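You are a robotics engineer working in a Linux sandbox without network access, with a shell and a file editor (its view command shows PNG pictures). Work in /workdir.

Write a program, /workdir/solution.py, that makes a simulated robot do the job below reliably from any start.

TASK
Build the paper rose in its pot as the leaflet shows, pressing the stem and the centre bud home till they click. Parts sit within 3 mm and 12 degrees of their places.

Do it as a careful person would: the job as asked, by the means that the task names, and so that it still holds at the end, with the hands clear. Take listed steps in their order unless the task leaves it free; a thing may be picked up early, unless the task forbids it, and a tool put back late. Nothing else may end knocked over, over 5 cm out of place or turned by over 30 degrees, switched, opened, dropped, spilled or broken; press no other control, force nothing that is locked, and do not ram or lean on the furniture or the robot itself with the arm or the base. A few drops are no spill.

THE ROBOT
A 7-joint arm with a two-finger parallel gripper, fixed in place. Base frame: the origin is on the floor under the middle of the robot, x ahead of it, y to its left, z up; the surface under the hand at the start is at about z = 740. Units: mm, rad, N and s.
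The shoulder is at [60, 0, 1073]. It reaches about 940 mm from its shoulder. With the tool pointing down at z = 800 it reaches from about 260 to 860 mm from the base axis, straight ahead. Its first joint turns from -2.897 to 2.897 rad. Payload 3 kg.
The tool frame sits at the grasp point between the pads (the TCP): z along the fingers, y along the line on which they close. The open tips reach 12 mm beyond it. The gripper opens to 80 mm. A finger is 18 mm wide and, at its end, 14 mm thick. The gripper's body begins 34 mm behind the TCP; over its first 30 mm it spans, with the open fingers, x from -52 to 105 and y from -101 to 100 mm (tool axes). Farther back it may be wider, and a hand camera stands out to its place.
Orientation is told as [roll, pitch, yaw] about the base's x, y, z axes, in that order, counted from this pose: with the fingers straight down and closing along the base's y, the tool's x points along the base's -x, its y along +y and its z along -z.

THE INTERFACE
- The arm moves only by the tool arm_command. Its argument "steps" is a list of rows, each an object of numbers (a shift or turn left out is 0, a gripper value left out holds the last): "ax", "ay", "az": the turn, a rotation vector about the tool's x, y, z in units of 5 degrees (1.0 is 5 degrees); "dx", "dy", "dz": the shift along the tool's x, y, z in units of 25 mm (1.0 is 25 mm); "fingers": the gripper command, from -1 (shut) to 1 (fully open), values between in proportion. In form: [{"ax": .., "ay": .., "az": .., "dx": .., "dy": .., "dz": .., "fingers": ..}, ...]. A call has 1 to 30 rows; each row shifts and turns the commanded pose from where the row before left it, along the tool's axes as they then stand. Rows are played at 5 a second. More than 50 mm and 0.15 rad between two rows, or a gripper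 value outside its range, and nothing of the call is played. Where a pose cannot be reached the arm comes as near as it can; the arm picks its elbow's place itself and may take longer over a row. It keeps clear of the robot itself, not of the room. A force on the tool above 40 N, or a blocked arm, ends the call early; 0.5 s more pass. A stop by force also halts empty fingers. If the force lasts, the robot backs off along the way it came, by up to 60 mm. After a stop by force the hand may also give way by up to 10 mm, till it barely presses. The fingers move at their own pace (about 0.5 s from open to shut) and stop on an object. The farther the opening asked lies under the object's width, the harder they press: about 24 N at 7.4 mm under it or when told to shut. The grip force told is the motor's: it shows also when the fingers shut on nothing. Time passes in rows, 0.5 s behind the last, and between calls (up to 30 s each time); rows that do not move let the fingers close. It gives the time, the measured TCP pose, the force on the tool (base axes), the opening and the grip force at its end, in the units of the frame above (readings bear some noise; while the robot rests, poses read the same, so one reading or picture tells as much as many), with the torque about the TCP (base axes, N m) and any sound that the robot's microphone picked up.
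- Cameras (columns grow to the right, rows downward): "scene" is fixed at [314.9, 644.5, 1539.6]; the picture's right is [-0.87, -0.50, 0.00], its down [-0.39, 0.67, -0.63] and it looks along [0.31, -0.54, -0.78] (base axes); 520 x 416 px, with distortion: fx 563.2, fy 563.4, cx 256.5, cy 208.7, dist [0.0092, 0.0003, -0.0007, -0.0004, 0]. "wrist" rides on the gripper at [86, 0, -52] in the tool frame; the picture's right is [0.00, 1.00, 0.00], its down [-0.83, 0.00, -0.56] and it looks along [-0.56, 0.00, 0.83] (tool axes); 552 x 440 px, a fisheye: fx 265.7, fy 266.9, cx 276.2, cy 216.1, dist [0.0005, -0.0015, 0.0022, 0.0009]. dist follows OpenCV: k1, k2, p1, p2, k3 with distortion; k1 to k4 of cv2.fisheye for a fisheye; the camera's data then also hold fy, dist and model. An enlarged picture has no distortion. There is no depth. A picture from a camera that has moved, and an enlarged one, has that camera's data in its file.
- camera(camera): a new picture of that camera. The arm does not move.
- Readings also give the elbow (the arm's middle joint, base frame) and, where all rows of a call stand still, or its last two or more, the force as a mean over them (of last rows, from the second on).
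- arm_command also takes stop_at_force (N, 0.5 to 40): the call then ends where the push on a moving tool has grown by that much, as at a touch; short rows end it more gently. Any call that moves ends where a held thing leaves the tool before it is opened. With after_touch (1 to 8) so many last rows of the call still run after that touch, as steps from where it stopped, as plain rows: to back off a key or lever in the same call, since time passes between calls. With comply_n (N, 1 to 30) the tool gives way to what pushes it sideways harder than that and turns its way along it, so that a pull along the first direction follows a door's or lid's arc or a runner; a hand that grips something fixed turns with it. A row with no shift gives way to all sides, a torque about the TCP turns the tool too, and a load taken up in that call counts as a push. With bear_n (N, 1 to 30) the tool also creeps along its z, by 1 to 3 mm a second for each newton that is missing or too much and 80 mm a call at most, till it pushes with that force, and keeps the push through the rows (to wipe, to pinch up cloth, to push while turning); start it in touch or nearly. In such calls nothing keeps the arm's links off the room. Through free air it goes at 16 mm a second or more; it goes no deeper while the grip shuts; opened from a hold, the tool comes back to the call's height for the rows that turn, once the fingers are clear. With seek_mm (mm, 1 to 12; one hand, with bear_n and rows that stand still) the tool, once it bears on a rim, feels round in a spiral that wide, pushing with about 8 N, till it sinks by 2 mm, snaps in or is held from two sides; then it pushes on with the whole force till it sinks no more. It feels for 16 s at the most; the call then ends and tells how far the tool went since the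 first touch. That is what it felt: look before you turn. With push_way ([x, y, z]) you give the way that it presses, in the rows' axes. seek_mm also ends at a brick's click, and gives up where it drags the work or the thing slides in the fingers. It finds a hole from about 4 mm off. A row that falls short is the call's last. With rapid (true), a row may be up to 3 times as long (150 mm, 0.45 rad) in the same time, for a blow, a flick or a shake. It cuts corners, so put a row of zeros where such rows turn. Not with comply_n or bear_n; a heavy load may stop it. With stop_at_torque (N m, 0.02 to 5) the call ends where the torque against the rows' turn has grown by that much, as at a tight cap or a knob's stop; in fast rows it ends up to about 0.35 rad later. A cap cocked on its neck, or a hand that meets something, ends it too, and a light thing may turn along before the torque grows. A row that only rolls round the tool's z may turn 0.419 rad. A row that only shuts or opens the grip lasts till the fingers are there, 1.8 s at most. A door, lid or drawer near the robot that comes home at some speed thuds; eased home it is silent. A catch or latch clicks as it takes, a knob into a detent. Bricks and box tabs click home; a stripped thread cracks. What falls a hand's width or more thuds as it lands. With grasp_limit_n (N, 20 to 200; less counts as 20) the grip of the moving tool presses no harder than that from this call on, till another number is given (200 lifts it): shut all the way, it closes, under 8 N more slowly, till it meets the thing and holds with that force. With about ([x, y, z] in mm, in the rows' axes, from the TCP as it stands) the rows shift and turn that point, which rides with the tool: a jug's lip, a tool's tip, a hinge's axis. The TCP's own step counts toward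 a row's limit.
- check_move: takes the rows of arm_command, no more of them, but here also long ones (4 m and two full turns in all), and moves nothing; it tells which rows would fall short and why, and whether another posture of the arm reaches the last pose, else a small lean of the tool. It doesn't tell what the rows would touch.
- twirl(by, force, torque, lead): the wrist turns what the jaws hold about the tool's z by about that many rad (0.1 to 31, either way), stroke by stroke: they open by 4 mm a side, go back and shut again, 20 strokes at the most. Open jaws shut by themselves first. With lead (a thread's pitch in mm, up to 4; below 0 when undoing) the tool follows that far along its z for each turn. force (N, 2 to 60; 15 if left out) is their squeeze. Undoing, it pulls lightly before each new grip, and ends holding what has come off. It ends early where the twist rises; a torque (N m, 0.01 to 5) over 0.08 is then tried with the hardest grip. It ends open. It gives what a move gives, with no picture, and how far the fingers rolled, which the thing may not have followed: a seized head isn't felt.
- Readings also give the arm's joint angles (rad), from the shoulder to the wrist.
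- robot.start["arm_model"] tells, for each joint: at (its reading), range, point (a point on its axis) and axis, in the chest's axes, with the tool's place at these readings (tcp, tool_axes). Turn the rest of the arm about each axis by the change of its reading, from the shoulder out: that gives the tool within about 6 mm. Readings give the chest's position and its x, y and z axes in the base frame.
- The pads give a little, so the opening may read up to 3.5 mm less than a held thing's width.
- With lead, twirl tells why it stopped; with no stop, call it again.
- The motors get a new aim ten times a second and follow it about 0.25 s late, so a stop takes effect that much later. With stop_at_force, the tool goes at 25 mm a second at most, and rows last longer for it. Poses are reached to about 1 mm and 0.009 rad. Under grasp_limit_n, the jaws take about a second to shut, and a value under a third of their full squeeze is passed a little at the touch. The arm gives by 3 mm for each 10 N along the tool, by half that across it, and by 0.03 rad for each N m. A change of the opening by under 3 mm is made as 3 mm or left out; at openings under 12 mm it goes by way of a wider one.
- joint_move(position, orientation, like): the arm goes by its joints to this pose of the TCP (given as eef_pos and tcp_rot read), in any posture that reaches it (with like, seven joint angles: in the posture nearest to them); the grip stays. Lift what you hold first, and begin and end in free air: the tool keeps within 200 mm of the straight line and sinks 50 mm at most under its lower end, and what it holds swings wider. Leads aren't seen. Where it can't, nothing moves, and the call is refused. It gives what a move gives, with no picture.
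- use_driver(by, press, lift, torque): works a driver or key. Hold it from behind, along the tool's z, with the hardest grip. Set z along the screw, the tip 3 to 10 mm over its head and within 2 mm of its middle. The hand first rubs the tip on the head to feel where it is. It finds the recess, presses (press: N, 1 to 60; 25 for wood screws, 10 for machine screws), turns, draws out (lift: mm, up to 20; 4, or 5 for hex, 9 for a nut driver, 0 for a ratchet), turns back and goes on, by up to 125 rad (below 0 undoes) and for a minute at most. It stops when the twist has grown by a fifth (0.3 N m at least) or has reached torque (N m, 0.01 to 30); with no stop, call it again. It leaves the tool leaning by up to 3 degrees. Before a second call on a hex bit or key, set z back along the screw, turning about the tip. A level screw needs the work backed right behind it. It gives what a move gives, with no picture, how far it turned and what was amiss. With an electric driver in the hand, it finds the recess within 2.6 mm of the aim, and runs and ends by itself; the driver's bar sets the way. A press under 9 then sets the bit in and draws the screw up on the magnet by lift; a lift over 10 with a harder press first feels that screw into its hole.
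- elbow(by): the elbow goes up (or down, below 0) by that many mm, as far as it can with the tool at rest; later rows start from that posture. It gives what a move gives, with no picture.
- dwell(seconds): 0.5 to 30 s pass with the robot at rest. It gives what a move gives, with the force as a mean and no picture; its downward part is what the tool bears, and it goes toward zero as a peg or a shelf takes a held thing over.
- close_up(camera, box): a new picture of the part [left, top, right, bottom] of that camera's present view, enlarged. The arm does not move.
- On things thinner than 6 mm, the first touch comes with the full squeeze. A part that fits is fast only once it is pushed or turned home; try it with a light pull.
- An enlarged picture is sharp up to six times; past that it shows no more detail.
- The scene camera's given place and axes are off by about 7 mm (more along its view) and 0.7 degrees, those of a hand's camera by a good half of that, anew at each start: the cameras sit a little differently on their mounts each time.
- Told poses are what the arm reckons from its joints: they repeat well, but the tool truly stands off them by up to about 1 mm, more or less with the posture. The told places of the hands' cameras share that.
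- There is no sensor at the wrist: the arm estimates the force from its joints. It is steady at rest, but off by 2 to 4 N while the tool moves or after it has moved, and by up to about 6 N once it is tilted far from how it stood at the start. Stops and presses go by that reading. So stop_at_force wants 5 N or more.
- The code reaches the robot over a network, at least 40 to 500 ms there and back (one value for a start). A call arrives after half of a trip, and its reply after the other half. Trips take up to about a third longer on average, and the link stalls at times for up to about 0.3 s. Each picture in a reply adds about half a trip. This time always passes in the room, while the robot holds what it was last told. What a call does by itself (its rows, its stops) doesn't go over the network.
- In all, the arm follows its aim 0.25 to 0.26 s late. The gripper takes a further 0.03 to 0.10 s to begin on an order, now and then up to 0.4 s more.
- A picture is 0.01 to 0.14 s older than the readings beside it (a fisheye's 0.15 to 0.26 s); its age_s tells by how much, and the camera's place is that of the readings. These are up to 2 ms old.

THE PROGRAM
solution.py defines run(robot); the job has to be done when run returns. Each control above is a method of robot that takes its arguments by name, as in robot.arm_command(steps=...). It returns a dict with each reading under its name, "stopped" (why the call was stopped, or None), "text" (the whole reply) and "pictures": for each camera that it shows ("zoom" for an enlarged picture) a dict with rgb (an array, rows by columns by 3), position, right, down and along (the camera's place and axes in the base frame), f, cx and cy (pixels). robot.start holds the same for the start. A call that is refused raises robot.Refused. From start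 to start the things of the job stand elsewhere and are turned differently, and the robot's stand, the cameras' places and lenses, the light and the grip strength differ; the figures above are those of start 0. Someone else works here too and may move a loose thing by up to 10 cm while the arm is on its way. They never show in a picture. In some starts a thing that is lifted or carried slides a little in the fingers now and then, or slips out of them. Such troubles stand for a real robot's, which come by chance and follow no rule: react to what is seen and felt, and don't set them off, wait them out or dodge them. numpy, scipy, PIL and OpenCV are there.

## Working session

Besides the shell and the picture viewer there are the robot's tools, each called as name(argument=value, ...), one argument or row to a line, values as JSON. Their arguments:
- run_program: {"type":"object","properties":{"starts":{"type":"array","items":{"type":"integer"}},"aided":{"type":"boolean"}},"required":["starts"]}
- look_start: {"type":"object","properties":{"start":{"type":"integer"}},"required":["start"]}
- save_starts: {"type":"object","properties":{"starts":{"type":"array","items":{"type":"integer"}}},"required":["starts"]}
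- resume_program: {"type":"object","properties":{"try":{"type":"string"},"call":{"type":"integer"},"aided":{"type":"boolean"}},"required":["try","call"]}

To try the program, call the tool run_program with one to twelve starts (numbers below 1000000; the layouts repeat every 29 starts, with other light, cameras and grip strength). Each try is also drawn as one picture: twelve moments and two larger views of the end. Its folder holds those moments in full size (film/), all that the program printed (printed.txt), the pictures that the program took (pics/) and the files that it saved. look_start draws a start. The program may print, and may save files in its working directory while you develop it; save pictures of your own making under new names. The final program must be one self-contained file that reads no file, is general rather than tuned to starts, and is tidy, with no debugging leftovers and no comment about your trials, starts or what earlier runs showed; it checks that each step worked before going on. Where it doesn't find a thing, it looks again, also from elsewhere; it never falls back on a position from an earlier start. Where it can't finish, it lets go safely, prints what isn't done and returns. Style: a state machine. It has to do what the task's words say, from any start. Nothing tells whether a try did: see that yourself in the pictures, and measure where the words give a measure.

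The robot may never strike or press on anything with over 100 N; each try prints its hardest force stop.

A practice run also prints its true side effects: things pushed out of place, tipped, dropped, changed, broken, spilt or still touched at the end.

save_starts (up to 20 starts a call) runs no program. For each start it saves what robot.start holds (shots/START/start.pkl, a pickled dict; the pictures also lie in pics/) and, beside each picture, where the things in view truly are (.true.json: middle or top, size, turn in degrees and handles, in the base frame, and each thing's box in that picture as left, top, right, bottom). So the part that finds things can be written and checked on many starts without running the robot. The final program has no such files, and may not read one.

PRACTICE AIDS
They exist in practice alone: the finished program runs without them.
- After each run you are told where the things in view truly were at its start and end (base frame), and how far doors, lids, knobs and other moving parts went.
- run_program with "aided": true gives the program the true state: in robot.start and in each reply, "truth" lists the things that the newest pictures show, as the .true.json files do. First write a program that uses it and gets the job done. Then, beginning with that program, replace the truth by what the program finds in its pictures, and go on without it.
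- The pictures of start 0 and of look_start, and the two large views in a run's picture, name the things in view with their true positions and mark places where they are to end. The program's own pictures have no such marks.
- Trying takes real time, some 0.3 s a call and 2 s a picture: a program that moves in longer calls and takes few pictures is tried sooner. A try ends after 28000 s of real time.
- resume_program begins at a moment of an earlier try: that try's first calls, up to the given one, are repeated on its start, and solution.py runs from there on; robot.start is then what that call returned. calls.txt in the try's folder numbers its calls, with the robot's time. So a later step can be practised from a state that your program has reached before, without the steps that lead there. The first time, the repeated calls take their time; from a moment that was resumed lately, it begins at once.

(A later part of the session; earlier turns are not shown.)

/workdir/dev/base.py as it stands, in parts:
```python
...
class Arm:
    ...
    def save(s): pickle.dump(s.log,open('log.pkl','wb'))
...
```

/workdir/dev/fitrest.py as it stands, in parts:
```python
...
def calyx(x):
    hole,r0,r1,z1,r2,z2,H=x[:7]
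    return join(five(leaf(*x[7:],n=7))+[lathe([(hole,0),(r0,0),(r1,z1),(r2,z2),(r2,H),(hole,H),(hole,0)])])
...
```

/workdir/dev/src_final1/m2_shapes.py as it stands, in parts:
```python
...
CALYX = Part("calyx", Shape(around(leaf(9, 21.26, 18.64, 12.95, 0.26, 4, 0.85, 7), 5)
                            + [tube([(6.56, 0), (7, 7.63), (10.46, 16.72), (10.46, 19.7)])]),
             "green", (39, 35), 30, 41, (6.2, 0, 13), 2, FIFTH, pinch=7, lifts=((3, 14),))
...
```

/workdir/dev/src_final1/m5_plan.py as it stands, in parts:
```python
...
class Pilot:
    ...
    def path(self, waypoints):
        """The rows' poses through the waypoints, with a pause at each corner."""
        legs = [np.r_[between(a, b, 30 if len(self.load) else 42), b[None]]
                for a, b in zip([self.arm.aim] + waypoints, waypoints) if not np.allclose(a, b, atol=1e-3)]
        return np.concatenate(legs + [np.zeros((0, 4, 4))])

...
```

run_program(
  starts=[112,113,114,115,116,117,118,119,120,121,122,123],
)

```text
start 112: the program ran to its end; ended at 865 s after 633 calls; force stops 0; side effects: none; picture: runs/050_start112/film.png
truly, at the start (base frame, mm): leaf sprig middle [707.0, 373.0, 764.0], turned 41.0 degrees; green calyx middle [495.0, 264.0, 759.0], turned -2.0 degrees; white petal layer middle [705.0, -138.0, 760.0], turned -146.0 degrees; cream petal layer middle [605.0, 298.0, 760.0], turned -79.0 degrees; pale pink petal layer middle [705.0, -6.0, 760.0], turned 16.0 degrees; deep pink petal layer middle [539.0, -99.0, 760.0], turned -57.0 degrees; red petal layer middle [541.0, 328.0, 760.0], turned -134.0 degrees; rose stem middle [687.0, 245.0, 798.0], turned -90.0 degrees; centre bud middle [564.0, 166.0, 757.0], turned 32.0 degrees
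truly, at the end (base frame, mm): leaf sprig middle [657.0, 140.0, 814.0], turned 89.0 degrees; green calyx middle [658.0, 139.0, 839.0], turned -19.0 degrees; white petal layer middle [657.0, 140.0, 860.0], turned -91.0 degrees; cream petal layer middle [657.0, 140.0, 863.0], turned 125.0 degrees; pale pink petal layer middle [657.0, 140.0, 866.0], turned -91.0 degrees; deep pink petal layer middle [657.0, 140.0, 869.0], turned -91.0 degrees; red petal layer middle [657.0, 140.0, 872.0], turned -162.0 degrees; centre bud middle [657.0, 140.0, 880.0], turned -144.0 degrees; plaster-filled flower pot middle [657.0, 140.0, 774.0], turned -90.0 degrees; rose project board middle [617.0, 140.0, 754.0], turned -90.0 degrees; rose leaflet middle [905.0, 95.0, 873.0], turned -86.0 degrees
The rose is built.

start 113: the program ran to its end; ended at 867 s after 626 calls; force stops 0; side effects: none; picture: runs/050_start113/film.png
truly, at the start (base frame, mm): leaf sprig middle [269.0, 786.0, 764.0], turned -14.0 degrees; green calyx middle [378.0, 716.0, 759.0], turned 161.0 degrees; white petal layer middle [530.0, 464.0, 760.0], turned 7.0 degrees; cream petal layer middle [246.0, 609.0, 751.0], turned 32.0 degrees; pale pink petal layer middle [403.0, 440.0, 751.0], turned -168.0 degrees; deep pink petal layer middle [554.0, 598.0, 760.0], turned 179.0 degrees; red petal layer middle [681.0, 469.0, 760.0], turned -9.0 degrees; rose stem middle [419.0, 765.0, 798.0], turned -45.0 degrees; centre bud middle [395.0, 609.0, 757.0], turned 71.0 degrees
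truly, at the end (base frame, mm): leaf sprig middle [471.0, 670.0, 814.0], turned -45.0 degrees; green calyx middle [470.0, 668.0, 839.0], turned -117.0 degrees; white petal layer middle [471.0, 670.0, 860.0], turned 101.0 degrees; cream petal layer middle [471.0, 670.0, 863.0], turned 27.0 degrees; pale pink petal layer middle [471.0, 670.0, 866.0], turned -116.0 degrees; deep pink petal layer middle [471.0, 670.0, 869.0], turned 99.0 degrees; red petal layer middle [471.0, 670.0, 872.0], turned 98.0 degrees; centre bud middle [471.0, 670.0, 880.0], turned -97.0 degrees; plaster-filled flower pot middle [471.0, 670.0, 774.0], turned -45.0 degrees; rose project board middle [443.0, 641.0, 754.0], turned -45.0 degrees; rose leaflet middle [643.0, 820.0, 873.0], turned -41.0 degrees
red petal layer: it has shifted in the hand
The rose is built.

start 114: the program ran to its end; ended at 968 s after 771 calls; force stops 0; side effects: none; picture: runs/050_start114/film.png
truly, at the start (base frame, mm): leaf sprig middle [459.0, 351.0, 752.0], turned -120.0 degrees; green calyx middle [647.0, 242.0, 759.0], turned 154.0 degrees; white petal layer middle [542.0, -219.0, 756.0], turned -154.0 degrees; cream petal layer middle [600.0, 364.0, 760.0], turned 36.0 degrees; pale pink petal layer middle [609.0, -123.0, 760.0], turned -158.0 degrees; deep pink petal layer middle [517.0, -126.0, 760.0], turned -180.0 degrees; red petal layer middle [632.0, 180.0, 760.0], turned -90.0 degrees; rose stem middle [687.0, 195.0, 798.0], turned -90.0 degrees; centre bud middle [547.0, 115.0, 757.0], turned 85.0 degrees; rose project board middle [617.0, 90.0, 754.0], turned -90.0 degrees; plaster-filled flower pot middle [657.0, 90.0, 774.0], turned -90.0 degrees
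truly, at the end (base frame, mm): leaf sprig middle [657.0, 90.0, 814.0], turned 95.0 degrees; green calyx middle [659.0, 90.0, 839.0], turned -18.0 degrees; white petal layer middle [657.0, 90.0, 860.0], turned 126.0 degrees; cream petal layer middle [657.0, 90.0, 863.0], turned -17.0 degrees; pale pink petal layer middle [657.0, 90.0, 866.0], turned 55.0 degrees; deep pink petal layer middle [657.0, 90.0, 869.0], turned -162.0 degrees; red petal layer middle [657.0, 90.0, 872.0], turned -17.0 degrees; centre bud middle [657.0, 90.0, 880.0], turned -151.0 degrees; plaster-filled flower pot middle [657.0, 90.0, 774.0], turned -90.0 degrees; rose project board middle [617.0, 90.0, 754.0], turned -90.0 degrees; rose leaflet middle [899.0, 73.0, 873.0], turned -85.0 degrees
leaf sprig: it has shifted in the hand
calyx: a move ended early: stopped in row 5: the held thing left the tool; the commanded pose is now the measured one
red petal layer: it has shifted in the hand
The rose is built.

start 115: the program ran to its end; ended at 907 s after 717 calls; force stops 0; side effects: none; picture: runs/050_start115/film.png
truly, at the start (base frame, mm): leaf sprig middle [174.0, 834.0, 752.0], turned -140.0 degrees; green calyx middle [276.0, 810.0, 759.0], turned 132.0 degrees; white petal layer middle [379.0, 395.0, 751.0], turned -18.0 degrees; cream petal layer middle [322.0, 674.0, 760.0], turned 161.0 degrees; pale pink petal layer middle [558.0, 602.0, 760.0], turned 75.0 degrees; deep pink petal layer middle [632.0, 535.0, 760.0], turned -71.0 degrees; red petal layer middle [534.0, 332.0, 760.0], turned 147.0 degrees; rose stem middle [383.0, 730.0, 798.0], turned -45.0 degrees; centre bud middle [393.0, 542.0, 757.0], turned 89.0 degrees; rose project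 board middle [408.0, 606.0, 754.0], turned -45.0 degrees; plaster-filled flower pot middle [436.0, 634.0, 774.0], turned -45.0 degrees
truly, at the end (base frame, mm): leaf sprig middle [437.0, 634.0, 814.0], turned 138.0 degrees; green calyx middle [434.0, 634.0, 839.0], turned 171.0 degrees; white petal layer middle [436.0, 634.0, 860.0], turned 169.0 degrees; cream petal layer middle [436.0, 634.0, 863.0], turned 28.0 degrees; pale pink petal layer middle [436.0, 634.0, 866.0], turned -44.0 degrees; deep pink petal layer middle [437.0, 634.0, 869.0], turned -45.0 degrees; red petal layer middle [437.0, 634.0, 872.0], turned 97.0 degrees; centre bud middle [436.0, 634.0, 880.0], turned -92.0 degrees; plaster-filled flower pot middle [436.0, 634.0, 774.0], turned -45.0 degrees; rose project board middle [408.0, 606.0, 754.0], turned -45.0 degrees; rose leaflet middle [571.0, 842.0, 873.0], turned -48.0 degrees
The rose is built.

start 116: the program ran to its end; ended at 1167 s after 701 calls; force stops 0; side effects: none; picture: runs/050_start116/film.png
truly, at the start (base frame, mm): leaf sprig middle [686.0, 428.0, 764.0], turned -109.0 degrees; green calyx middle [460.0, 68.0, 750.0], turned -34.0 degrees; white petal layer middle [622.0, -5.0, 760.0], turned 178.0 degrees; cream petal layer middle [605.0, 373.0, 760.0], turned 100.0 degrees; pale pink petal layer middle [564.0, 282.0, 760.0], turned -62.0 degrees; deep pink petal layer middle [597.0, -76.0, 760.0], turned -47.0 degrees; red petal layer middle [693.0, 333.0, 760.0], turned 164.0 degrees; rose stem middle [687.0, 295.0, 798.0], turned -90.0 degrees; centre bud middle [569.0, 177.0, 757.0], turned -18.0 degrees; plaster-filled flower pot middle [657.0, 190.0, 774.0], turned -90.0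 degrees
truly, at the end (base frame, mm): leaf sprig middle [657.0, 190.0, 814.0], turned -89.0 degrees; green calyx middle [659.0, 190.0, 839.0], turned -18.0 degrees; white petal layer middle [657.0, 190.0, 860.0], turned -91.0 degrees; cream petal layer middle [657.0, 190.0, 863.0], turned -91.0 degrees; pale pink petal layer middle [657.0, 190.0, 866.0], turned -19.0 degrees; deep pink petal layer middle [657.0, 190.0, 869.0], turned -18.0 degrees; red petal layer middle [657.0, 190.0, 872.0], turned 52.0 degrees; centre bud middle [657.0, 190.0, 880.0], turned 33.0 degrees; plaster-filled flower pot middle [657.0, 190.0, 774.0], turned -90.0 degrees; rose project board middle [617.0, 190.0, 754.0], turned -90.0 degrees; rose leaflet middle [876.0, 156.0, 873.0], turned -90.0 degrees
deep pink petal layer: a move ended early: stopped in row 6: the held thing left the tool; the commanded pose is now the measured one
The rose is built.

start 117: the program ran to its end; ended at 757 s after 623 calls; force stops 0; side effects: none; picture: runs/050_start117/film.png
truly, at the start (base frame, mm): leaf sprig middle [422.0, 695.0, 764.0], turned -98.0 degrees; green calyx middle [301.0, 607.0, 759.0], turned -150.0 degrees; white petal layer middle [716.0, 387.0, 760.0], turned -120.0 degrees; cream petal layer middle [349.0, 438.0, 751.0], turned -119.0 degrees; pale pink petal layer middle [629.0, 365.0, 760.0], turned -153.0 degrees; deep pink petal layer middle [611.0, 229.0, 760.0], turned 172.0 degrees; red petal layer middle [451.0, 241.0, 751.0], turned -75.0 degrees; rose stem middle [525.0, 588.0, 798.0], turned -45.0 degrees; centre bud middle [521.0, 394.0, 764.0], turned -45.0 degrees
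truly, at the end (base frame, mm): leaf sprig middle [578.0, 493.0, 814.0], turned 136.0 degrees; green calyx middle [579.0, 493.0, 839.0], turned 27.0 degrees; white petal layer middle [578.0, 492.0, 860.0], turned 99.0 degrees; cream petal layer middle [578.0, 492.0, 863.0], turned 28.0 degrees; pale pink petal layer middle [578.0, 493.0, 866.0], turned 169.0 degrees; deep pink petal layer middle [577.0, 492.0, 869.0], turned 172.0 degrees; red petal layer middle [578.0, 493.0, 872.0], turned -118.0 degrees; centre bud middle [578.0, 492.0, 880.0], turned -38.0 degrees; plaster-filled flower pot middle [578.0, 492.0, 774.0], turned -45.0 degrees; rose project board middle [549.0, 465.0, 754.0], turned -45.0 degrees; rose leaflet middle [744.0, 655.0, 873.0], turned -49.0 degrees
The rose is built.

start 118: the program ran to its end; ended at 836 s after 681 calls; force stops 0; side effects: none; picture: runs/050_start118/film.png
truly, at the start (base frame, mm): leaf sprig middle [158.0, 723.0, 764.0], turned -41.0 degrees; green calyx middle [307.0, 783.0, 759.0], turned 87.0 degrees; white petal layer middle [431.0, 404.0, 760.0], turned 47.0 degrees; cream petal layer middle [259.0, 706.0, 760.0], turned -150.0 degrees; pale pink petal layer middle [525.0, 344.0, 760.0], turned 42.0 degrees; deep pink petal layer middle [499.0, 514.0, 760.0], turned -48.0 degrees; red petal layer middle [327.0, 582.0, 760.0], turned -86.0 degrees; rose stem middle [383.0, 730.0, 798.0], turned -45.0 degrees; centre bud middle [399.0, 696.0, 757.0], turned -97.0 degrees
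truly, at the end (base frame, mm): leaf sprig middle [436.0, 634.0, 814.0], turned 135.0 degrees; white petal layer middle [436.0, 634.0, 860.0], turned 99.0 degrees; cream petal layer middle [436.0, 634.0, 863.0], turned -118.0 degrees; pale pink petal layer middle [436.0, 634.0, 866.0], turned 25.0 degrees; deep pink petal layer middle [436.0, 634.0, 869.0], turned -118.0 degrees; red petal layer middle [436.0, 634.0, 872.0], turned 171.0 degrees; centre bud middle [436.0, 634.0, 880.0], turned -70.0 degrees; plaster-filled flower pot middle [436.0, 634.0, 774.0], turned -45.0 degrees; rose project board middle [408.0, 606.0, 754.0], turned -45.0 degrees; rose leaflet middle [619.0, 761.0, 873.0], turned -47.0 degrees
leaf sprig: it has shifted in the hand
cream petal layer: it has moved
The rose is built.

start 119: the program ran to its end; ended at 912 s after 641 calls; force stops 0; side effects: none; picture: runs/050_start119/film.png
truly, at the start (base frame, mm): leaf sprig middle [615.0, 385.0, 764.0], turned -130.0 degrees; green calyx middle [504.0, 334.0, 759.0], turned -102.0 degrees; white petal layer middle [607.0, -139.0, 760.0], turned 81.0 degrees; cream petal layer middle [631.0, 247.0, 760.0], turned 103.0 degrees; pale pink petal layer middle [716.0, -38.0, 760.0], turned -56.0 degrees; deep pink petal layer middle [455.0, -33.0, 751.0], turned 60.0 degrees; red petal layer middle [527.0, -185.0, 760.0], turned 54.0 degrees; rose stem middle [687.0, 195.0, 798.0], turned -90.0 degrees; centre bud middle [566.0, 97.0, 757.0], turned 33.0 degrees
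truly, at the end (base frame, mm): leaf sprig middle [657.0, 90.0, 814.0], turned 90.0 degrees; green calyx middle [657.0, 88.0, 839.0], turned -90.0 degrees; white petal layer middle [657.0, 91.0, 860.0], turned 124.0 degrees; cream petal layer middle [657.0, 91.0, 863.0], turned -16.0 degrees; pale pink petal layer middle [657.0, 90.0, 866.0], turned -19.0 degrees; deep pink petal layer middle [657.0, 90.0, 869.0], turned 53.0 degrees; red petal layer middle [657.0, 90.0, 872.0], turned 51.0 degrees; centre bud middle [657.0, 90.0, 880.0], turned -92.0 degrees; plaster-filled flower pot middle [657.0, 90.0, 774.0], turned -90.0 degrees; rose project board middle [617.0, 90.0, 754.0], turned -90.0 degrees; rose leaflet middle [888.0, 120.0, 873.0], turned -89.0 degrees
The rose is built.

start 120: the program ran to its end; ended at 935 s after 730 calls; force stops 0; side effects: none; picture: runs/050_start120/film.png
truly, at the start (base frame, mm): leaf sprig middle [668.0, 312.0, 764.0], turned 89.0 degrees; green calyx middle [494.0, 162.0, 759.0], turned 63.0 degrees; white petal layer middle [730.0, -236.0, 760.0], turned -13.0 degrees; cream petal layer middle [500.0, 275.0, 760.0], turned 112.0 degrees; pale pink petal layer middle [495.0, 47.0, 760.0], turned -166.0 degrees; deep pink petal layer middle [370.0, -90.0, 751.0], turned -171.0 degrees; red petal layer middle [554.0, -241.0, 760.0], turned -52.0 degrees; rose stem middle [687.0, 145.0, 798.0], turned -90.0 degrees; centre bud middle [578.0, 69.0, 757.0], turned 112.0 degrees; plaster-filled flower pot middle [657.0, 40.0, 774.0], turned -90.0 degrees; rose project board middle [617.0, 40.0, 754.0], turned -90.0 degrees
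truly, at the end (base frame, mm): leaf sprig middle [657.0, 40.0, 814.0], turned -88.0 degrees; white petal layer middle [657.0, 40.0, 860.0], turned 57.0 degrees; cream petal layer middle [657.0, 40.0, 863.0], turned -15.0 degrees; pale pink petal layer middle [657.0, 40.0, 866.0], turned -158.0 degrees; deep pink petal layer middle [657.0, 40.0, 869.0], turned -161.0 degrees; red petal layer middle [657.0, 40.0, 872.0], turned 53.0 degrees; centre bud middle [657.0, 40.0, 880.0], turned -162.0 degrees; plaster-filled flower pot middle [657.0, 40.0, 774.0], turned -90.0 degrees; rose project board middle [617.0, 40.0, 754.0], turned -90.0 degrees; rose leaflet middle [890.0, 100.0, 873.0], turned -85.0 degrees
pale pink petal layer: it has moved
red petal layer: a move ended early: stopped in row 3: the held thing left the tool; the commanded pose is now the measured one
The rose is built.

start 121: the program ran to its end; ended at 927 s after 612 calls; force stops 0; side effects: none; picture: runs/050_start121/film.png
truly, at the start (base frame, mm): leaf sprig middle [699.0, 419.0, 764.0], turned 89.0 degrees; green calyx middle [620.0, 466.0, 759.0], turned 75.0 degrees; white petal layer middle [527.0, 118.0, 756.0], turned -123.0 degrees; cream petal layer middle [538.0, 294.0, 760.0], turned 12.0 degrees; pale pink petal layer middle [766.0, -23.0, 760.0], turned -96.0 degrees; deep pink petal layer middle [741.0, -97.0, 760.0], turned 162.0 degrees; red petal layer middle [649.0, 268.0, 760.0], turned 171.0 degrees; rose stem middle [737.0, 295.0, 798.0], turned -90.0 degrees; centre bud middle [600.0, 225.0, 757.0], turned 147.0 degrees; rose project board middle [667.0, 190.0, 754.0], turned -90.0 degrees; plaster-filled flower pot middle [707.0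, 190.0, 774.0], turned -90.0 degrees
truly, at the end (base frame, mm): leaf sprig middle [707.0, 189.0, 814.0], turned -88.0 degrees; white petal layer middle [707.0, 190.0, 860.0], turned 55.0 degrees; cream petal layer middle [707.0, 190.0, 863.0], turned 53.0 degrees; pale pink petal layer middle [707.0, 190.0, 866.0], turned -90.0 degrees; deep pink petal layer middle [707.0, 190.0, 869.0], turned -89.0 degrees; red petal layer middle [707.0, 190.0, 872.0], turned -91.0 degrees; centre bud middle [707.0, 190.0, 880.0], turned -139.0 degrees; plaster-filled flower pot middle [707.0, 190.0, 774.0], turned -90.0 degrees; rose project board middle [667.0, 190.0, 754.0], turned -90.0 degrees; rose leaflet middle [931.0, 232.0, 873.0], turned -86.0 degrees
red petal layer: it has shifted in the hand
The rose is built.

start 122: the program ran to its end; ended at 954 s after 616 calls; force stops 0; side effects: none; picture: runs/050_start122/film.png
truly, at the start (base frame, mm): leaf sprig middle [667.0, 378.0, 764.0], turned 28.0 degrees; green calyx middle [563.0, 220.0, 759.0], turned -35.0 degrees; white petal layer middle [580.0, -200.0, 760.0], turned 100.0 degrees; cream petal layer middle [570.0, 349.0, 760.0], turned -135.0 degrees; pale pink petal layer middle [688.0, 207.0, 760.0], turned -63.0 degrees; deep pink petal layer middle [663.0, -52.0, 760.0], turned 49.0 degrees; red petal layer middle [555.0, -94.0, 760.0], turned -134.0 degrees; rose stem middle [737.0, 195.0, 798.0], turned -90.0 degrees; centre bud middle [597.0, 158.0, 757.0], turned -118.0 degrees
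truly, at the end (base frame, mm): leaf sprig middle [707.0, 90.0, 814.0], turned -90.0 degrees; green calyx middle [708.0, 92.0, 839.0], turned 54.0 degrees; white petal layer middle [706.0, 90.0, 860.0], turned 55.0 degrees; cream petal layer middle [707.0, 90.0, 863.0], turned 55.0 degrees; pale pink petal layer middle [707.0, 90.0, 866.0], turned -18.0 degrees; deep pink petal layer middle [707.0, 90.0, 869.0], turned -18.0 degrees; red petal layer middle [707.0, 90.0, 872.0], turned -90.0 degrees; centre bud middle [707.0, 90.0, 880.0], turned -119.0 degrees; plaster-filled flower pot middle [707.0, 90.0, 774.0], turned -90.0 degrees; rose project board middle [667.0, 90.0, 754.0], turned -90.0 degrees; rose leaflet middle [939.0, 140.0, 873.0], turned -96.0 degrees
The rose is built.

start 123: the program ran to its end; ended at 824 s after 614 calls; force stops 0; side effects: none; picture: runs/050_start123/film.png
truly, at the start (base frame, mm): leaf sprig middle [766.0, 333.0, 764.0], turned -60.0 degrees; green calyx middle [591.0, 124.0, 759.0], turned -22.0 degrees; white petal layer middle [711.0, -130.0, 760.0], turned -168.0 degrees; cream petal layer middle [575.0, 246.0, 760.0], turned 144.0 degrees; pale pink petal layer middle [558.0, -142.0, 760.0], turned 114.0 degrees; deep pink petal layer middle [663.0, -43.0, 760.0], turned 67.0 degrees; red petal layer middle [545.0, -204.0, 760.0], turned 146.0 degrees; rose stem middle [737.0, 145.0, 798.0], turned -90.0 degrees; centre bud middle [629.0, 26.0, 757.0], turned 28.0 degrees; plaster-filled flower pot middle [707.0, 40.0, 774.0], turned -90.0 degrees; rose project board middle [667.0, 40.0, 754.0], turned -90.0 degrees
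truly, at the end (base frame, mm): leaf sprig middle [707.0, 40.0, 814.0], turned -90.0 degrees; green calyx middle [709.0, 40.0, 839.0], turned -18.0 degrees; white petal layer middle [707.0, 40.0, 860.0], turned 124.0 degrees; cream petal layer middle [707.0, 40.0, 863.0], turned -16.0 degrees; pale pink petal layer middle [707.0, 41.0, 866.0], turned -162.0 degrees; deep pink petal layer middle [707.0, 40.0, 869.0], turned -20.0 degrees; red petal layer middle [707.0, 40.0, 872.0], turned -90.0 degrees; centre bud middle [707.0, 40.0, 880.0], turned 143.0 degrees; plaster-filled flower pot middle [707.0, 40.0, 774.0], turned -90.0 degrees; rose project board middle [667.0, 40.0, 754.0], turned -90.0 degrees; rose leaflet middle [944.0, 42.0, 873.0], turned -88.0 degrees
The rose is built.
```

View /workdir/runs/050_start118/film.png

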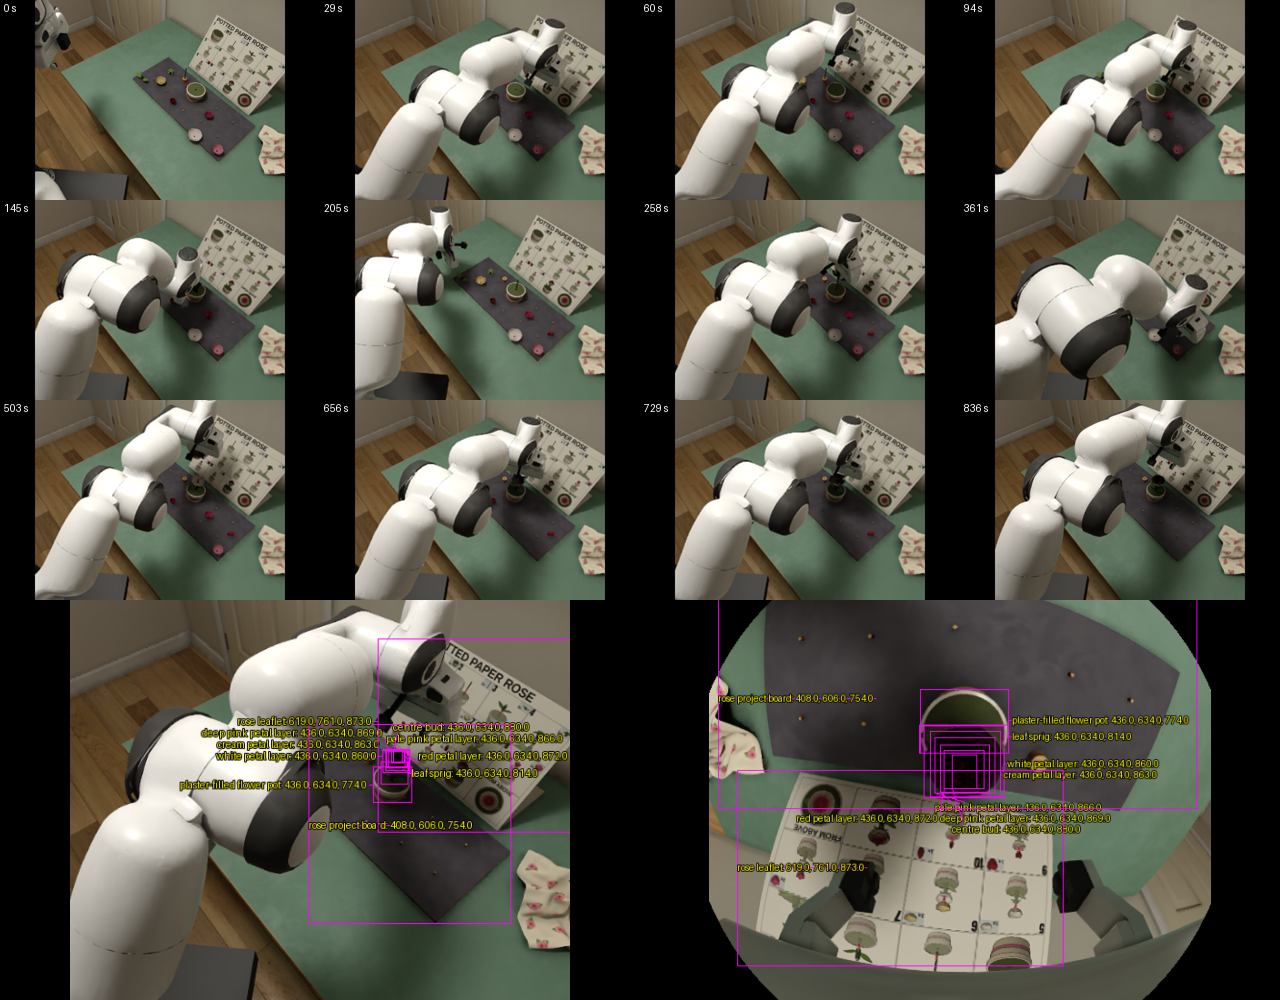

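```bash
cd /workdir && ls runs/050_start118 runs/050_start118/film && ls runs/050_start118/pics | tail -8 && ls runs/050_start118/pics | wc -l && for s in $(seq 112 123); do echo "== $s"; grep -ci click runs/050_start$s/calls.txt; done; tail -5 runs/050_start118/calls.txt | cut -c1-300
```

```text
runs/050_start118:
calls.txt
film
film.png
pics
printed.txt
solution.py

runs/050_start118/film:
00_0s.png
01_29s.png
02_60s.png
03_94s.png
04_145s.png
05_205s.png
06_258s.png
07_361s.png
08_503s.png
09_656s.png
10_729s.png
11_836s.png
702_zoom.json
702_zoom.png
711_zoom.json
711_zoom.png
720_zoom.json
720_zoom.png
724_zoom.json
724_zoom.png
256
== 112
0
== 113
0
== 114
0
== 115
0
== 116
0
== 117
0
== 118
0
== 119
0
== 120
0
== 121
0
== 122
0
== 123
0
677 832.0 s arm_command
678 832.9 s arm_command
679 833.8 s arm_command
680 834.7 s arm_command
681 835.9 s arm_command
```

```bash
cd /workdir && python - <<'E'
import glob,os,json,numpy as np
from PIL import Image, ImageDraw
pots={118:(436,634),120:(657,40),121:(707,190)}
for s,p in pots.items():
    fs=sorted(glob.glob(f'runs/050_start{s}/pics/*_zoom.png'))
    keep=[]
    for f in fs:
        j=json.load(open(f[:-4]+'.json'))
        pos=np.array(j['position']); al=np.array(j['along'])
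        d=np.array([*p,850])-pos
        r=np.array(j['right']); dn=np.array(j['down'])
        im=Image.open(f)
        u=j['cx']+j['f']*(d@r)/(d@al); v=j['cy']+j['f']*(d@dn)/(d@al)
        if d@al>0 and 0.2*im.width<u<0.8*im.width and 0.2*im.height<v<0.8*im.height: keep.append(f)
    print(s,len(fs),len(keep))
    n=len(keep); cols=12; w,h=130,104
    sheet=Image.new('RGB',(cols*w,((n+cols-1)//cols)*h))
    for i,f in enumerate(keep):
        im=Image.open(f).convert('RGB'); im.thumbnail((w,h)); ImageDraw.Draw(im).text((2,2),os.path.basename(f)[:3],fill=(255,255,0))
        sheet.paste(im,((i%cols)*w,(i//cols)*h))
    sheet.save(f'/tmp/sheet{s}.png')
E
```

```text
118 116 49
120 118 48
121 112 48
```

View /tmp/sheet118.png

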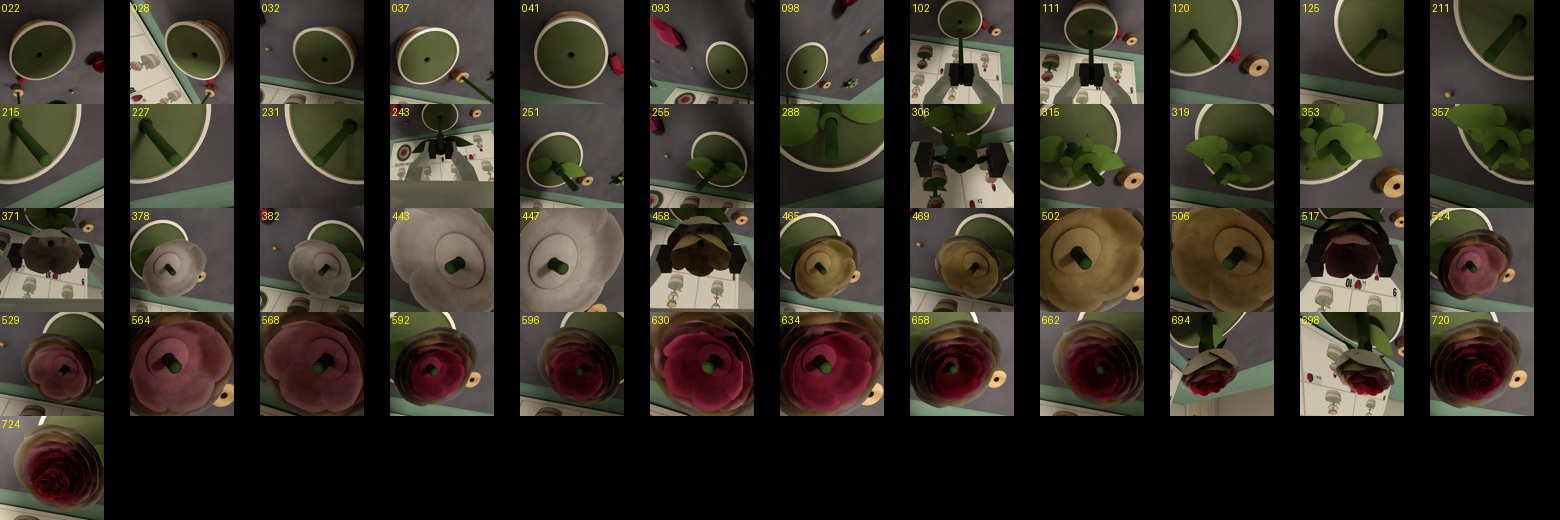

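```bash
cd /workdir && grep -n "^def \|^class \|^[A-Z_, ]* = " src/m2*.py src/m3*.py | head -120; grep -n -i "calyx" src/m2*.py src/m3*.py | head -30
```

```text
src/m2_shapes.py:5:BORE = 3.35     # the radius of the hole by which a part goes on the stem
src/m2_shapes.py:8:def sheet(points, closed=False):
src/m2_shapes.py:18:def joined(meshes):
src/m2_shapes.py:24:def lathe(profile, count=20):
src/m2_shapes.py:30:def around(mesh, count):
src/m2_shapes.py:34:def box_mesh(low, high):
src/m2_shapes.py:40:def leaf(inner, outer, low, high, arch, width, bulge, count):
src/m2_shapes.py:47:def cup(rim, disc, round2, round4, skew, flat, flare, span, belly, waist, foot, top):
src/m2_shapes.py:58:def tube(profile):
src/m2_shapes.py:63:def finger_boxes(opening):
src/m2_shapes.py:73:HAND_BOXES = [((-32, -102, -100), (32, 102, -35)),      # body
src/m2_shapes.py:80:def surface_points(boxes, spacing):
src/m2_shapes.py:89:class Shape:
src/m2_shapes.py:119:class Part:
src/m2_shapes.py:135:def layer(name, colour, size, seat, width, floor, phase, pinch, *petal):
src/m2_shapes.py:140:FIFTH = 2 * np.pi / 5
src/m2_shapes.py:141:STEM_LENGTH, STEM_TOP, BUD_LENGTH = 98, 74, 32
src/m2_shapes.py:142:STEM_MESH = lathe([(0.01, 0), (2.3, 0), (3, 1), (3, 72), (3, 97), (2.3, 98), (0.01, 98)], 16)
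src/m2_shapes.py:143:STEM_TIP = Shape([STEM_MESH], matched=(70, 99))
src/m2_shapes.py:144:STEM = Part("stem", Shape([STEM_MESH]), "green", (100, 8), STEM_TOP - STEM_LENGTH, 6, (0, 0, 91), 70,
src/m2_shapes.py:146:SPRIG = Part("leaf sprig", Shape(around(leaf(4.86, 44, 8.2, 24.4, 0.8, 12, 0.83, 9), 2)
src/m2_shapes.py:149:CALYX = Part("calyx", Shape(around(leaf(9, 21.26, 18.64, 12.95, 0.26, 4, 0.85, 7), 5)
src/m2_shapes.py:152:LAYERS = [
src/m2_shapes.py:163:BUD_PROFILE = [(BORE, 9), (BORE, 0), (5.6, 0), (7.5, 4.95), (8.3, 11.1), (7.7, 18.5), (6, 18.6), (8, 21), (7.3, 25.5),
src/m2_shapes.py:165:BUD = Part("centre bud", Shape([lathe(BUD_PROFILE)], matched=(0, 18.55)), "red", (31, 18), 65, 17, (0, 0, 25), 16,
src/m2_shapes.py:167:PARTS = [STEM, SPRIG, CALYX] + LAYERS + [BUD]
src/m2_shapes.py:169:POT = Shape([lathe([(37, -40), (43, -6.4), (45.9, -6.4), (45.9, 0.6), (42.2, 0.6), (42, -1.1), (5.5, -1.1), (3.3, -3.4),
src/m2_shapes.py:171:TABLE_TOP, BOARD_SIZE, BOARD_THICKNESS, POT_HEIGHT = 740, np.array([600, 260]), 9, 50
src/m2_shapes.py:172:POT_ON_BOARD, HOLDER_ON_BOARD = np.array([0, 40, POT_HEIGHT]), np.array([-105, 70, 0])
src/m2_shapes.py:173:PEGS_ON_BOARD = [(-205, 58, 0), (125, 58, 0), (225, 58, 0), (-215, -50, 0), (-115, -50, 0), (30, -70, 0),
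src/m3_fit.py:5:CONTRASTS = np.array([[1 / 3, 1 / 3, 1 / 3], [1.3, -1.3, 0], [-0.65, -0.65, 1.3]], np.float32).T
src/m3_fit.py:8:def depths(view, pixels, triangles):
src/m3_fit.py:17:class Outline:
src/m3_fit.py:75:class Fit:
src/m3_fit.py:141:def own_colour(part, view, tint):
src/m3_fit.py:147:def likeliest_spot(part, views, tint, spots):
src/m3_fit.py:157:def silhouette(part, view, tint, target, shade):
src/m3_fit.py:176:def all_rotations(period, count=300):
src/m3_fit.py:183:def matched_frames(part, views, masks, target):
src/m3_fit.py:208:def difference(part, a, b):
src/m3_fit.py:214:def roughness(frame, views, height):
src/m3_fit.py:220:def loose_pose(part, views, tint, target, levels, perches):
src/m2_shapes.py:149:CALYX = Part("calyx", Shape(around(leaf(9, 21.26, 18.64, 12.95, 0.26, 4, 0.85, 7), 5)
src/m2_shapes.py:167:PARTS = [STEM, SPRIG, CALYX] + LAYERS + [BUD]
src/m3_fit.py:167:        thinnest = 0.5 if part is CALYX else 1.6
```

View /tmp/sheet120.png

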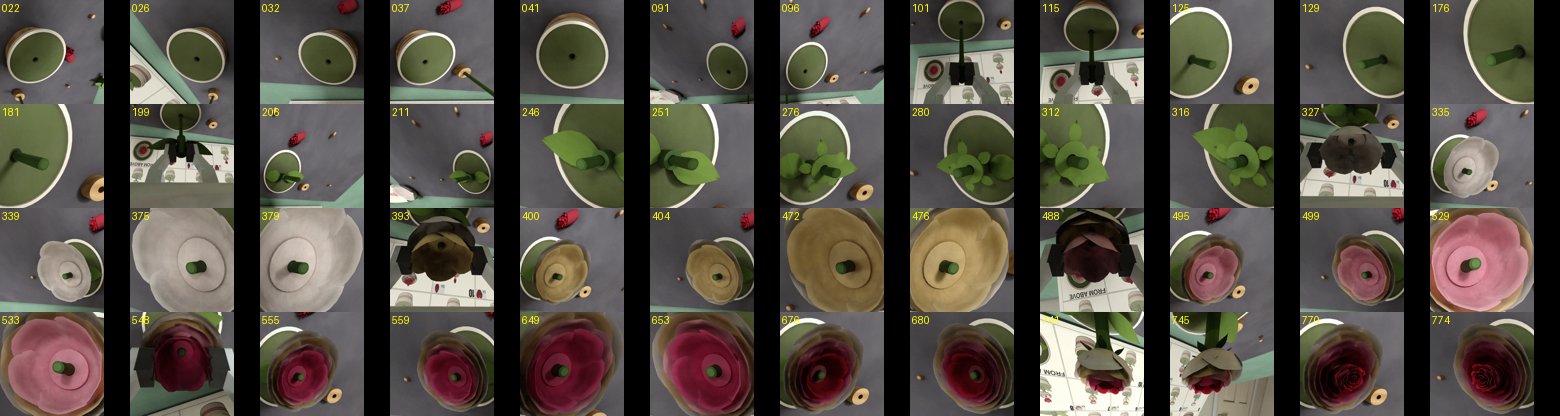

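View /tmp/sheet121.png

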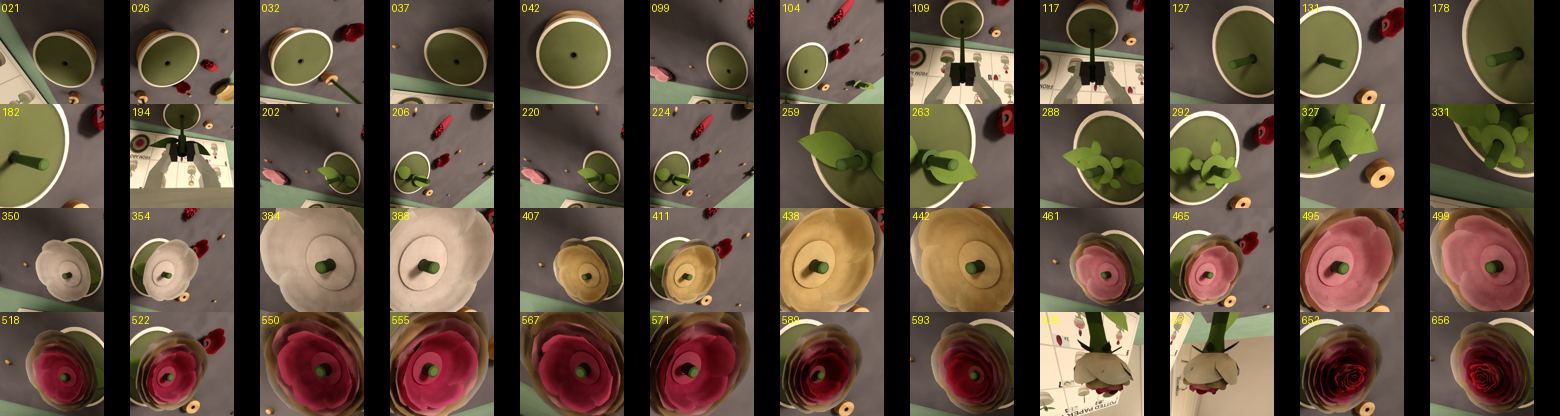

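```bash
cd /workdir && sed -n 38,46p src/m2_shapes.py && sed -n 149,151p src/m2_shapes.py && python - <<'E'
import glob,os,json,numpy as np,sys
sys.path.insert(0,'/workdir')
import solution as S
from PIL import Image, ImageDraw
pots={118:(436,634,-45,[315,319]),120:(657,40,-90,[276,280]),121:(707,190,-90,[288,292]),122:(707,90,-90,None)}
def proj(j,P):
    d=np.asarray(P)-np.array(j['position']); al=np.array(j['along'])
    return j['cx']+j['f']*(d@np.array(j['right']))/(d@al), j['cy']+j['f']*(d@np.array(j['down']))/(d@al)
seat=S.CALYX.seat
print(seat)
fs=sorted(glob.glob('runs/050_start122/pics/*_zoom.png'))
keep=[]
for f in fs:
    j=json.load(open(f[:-4]+'.json')); im=Image.open(f); u,v=proj(j,[707,90,850])
    if .2*im.width<u<.8*im.width and .2*im.height<v<.8*im.height: keep.append(int(os.path.basename(f)[:3]))
print(keep)
E
```

```text
def leaf(inner, outer, low, high, arch, width, bulge, count):
    along, across = np.linspace(0, 1, count)[:, None], np.array([-1.0, 0.0, 1.0])
    x = inner + (outer - inner) * along + 0 * across
    y = width * np.sin(np.pi * (0.02 + 0.975 * along) ** bulge) * across
    return sheet(np.stack([x, y, low + (high - low) * along + 4 * arch * along * (1 - along) + 0 * across], -1))


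CALYX = Part("calyx", Shape(around(leaf(9, 21.26, 18.64, 12.95, 0.26, 4, 0.85, 7), 5)
                            + [tube([(6.56, 0), (7, 7.63), (10.46, 16.72), (10.46, 19.7)])]),
             "green", (39, 35), 30, 41, (6.2, 0, 13), 2, FIFTH, pinch=7, lifts=((3, 14),))
30
[23, 27, 33, 38, 43, 100, 105, 110, 118, 128, 132, 175, 179, 191, 199, 203, 241, 245, 265, 270, 301, 305, 317, 324, 328, 360, 365, 381, 389, 393, 421, 426, 437, 444, 448, 479, 483, 494, 502, 506, 534, 538, 557, 561, 626, 630, 655, 659]
```

```bash
cd /workdir && python - <<'E'
import glob,os,json,numpy as np
from PIL import Image, ImageDraw
pots={118:(436,634,-45,[315,319]),120:(657,40,-90,[276,280]),121:(707,190,-90,[288,292]),122:(707,90,-90,[265,270])}
def proj(j,P):
    d=np.asarray(P)-np.array(j['position']); al=np.array(j['along'])
    return np.array([j['cx']+j['f']*(d@np.array(j['right']))/(d@al), j['cy']+j['f']*(d@np.array(j['down']))/(d@al)])
W=400
sheet=Image.new('RGB',(4*W,2*W))
for c,(s,(x,y,yaw,ns)) in enumerate(pots.items()):
    for r,n in enumerate(ns):
        f=f'runs/050_start{s}/pics/{n:03d}_zoom'
        j=json.load(open(f+'.json')); im=Image.open(f+'.png').convert('RGB')
        im=im.point(lambda v:min(255,int(255*(v/255)**0.7)))
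        z=799+30+12.95
        k=3; im=im.resize((im.width*k,im.height*k),Image.LANCZOS); d=ImageDraw.Draw(im)
        ring=[tuple(k*proj(j,[x+10.46*np.cos(a),y+10.46*np.sin(a),799+30+19.7])) for a in np.linspace(0,2*np.pi,40)]
        d.line(ring,fill=(0,255,255),width=2)
        for i in range(5):
            for off,col in((-12,(255,0,0)),(0,(255,255,0)),(12,(255,0,0))):
                a=np.radians(yaw+72*i+off)
                p=[tuple(k*proj(j,[x+R*np.cos(a),y+R*np.sin(a),z])) for R in (21.3,26)]
                d.line(p,fill=col,width=3)
        m=k*proj(j,[x,y,z+3]); h=k*j['f']*34/np.linalg.norm(np.array([x,y,z])-j['position'])*1.1
        im=im.crop((m[0]-h,m[1]-h,m[0]+h,m[1]+h)).resize((W,W),Image.LANCZOS)
        ImageDraw.Draw(im).text((3,3),f'{s} #{n}',fill=(255,255,255))
        sheet.paste(im,(c*W,r*W))
sheet.save('/tmp/calyx.png')
E
```

```text
(no output)
```

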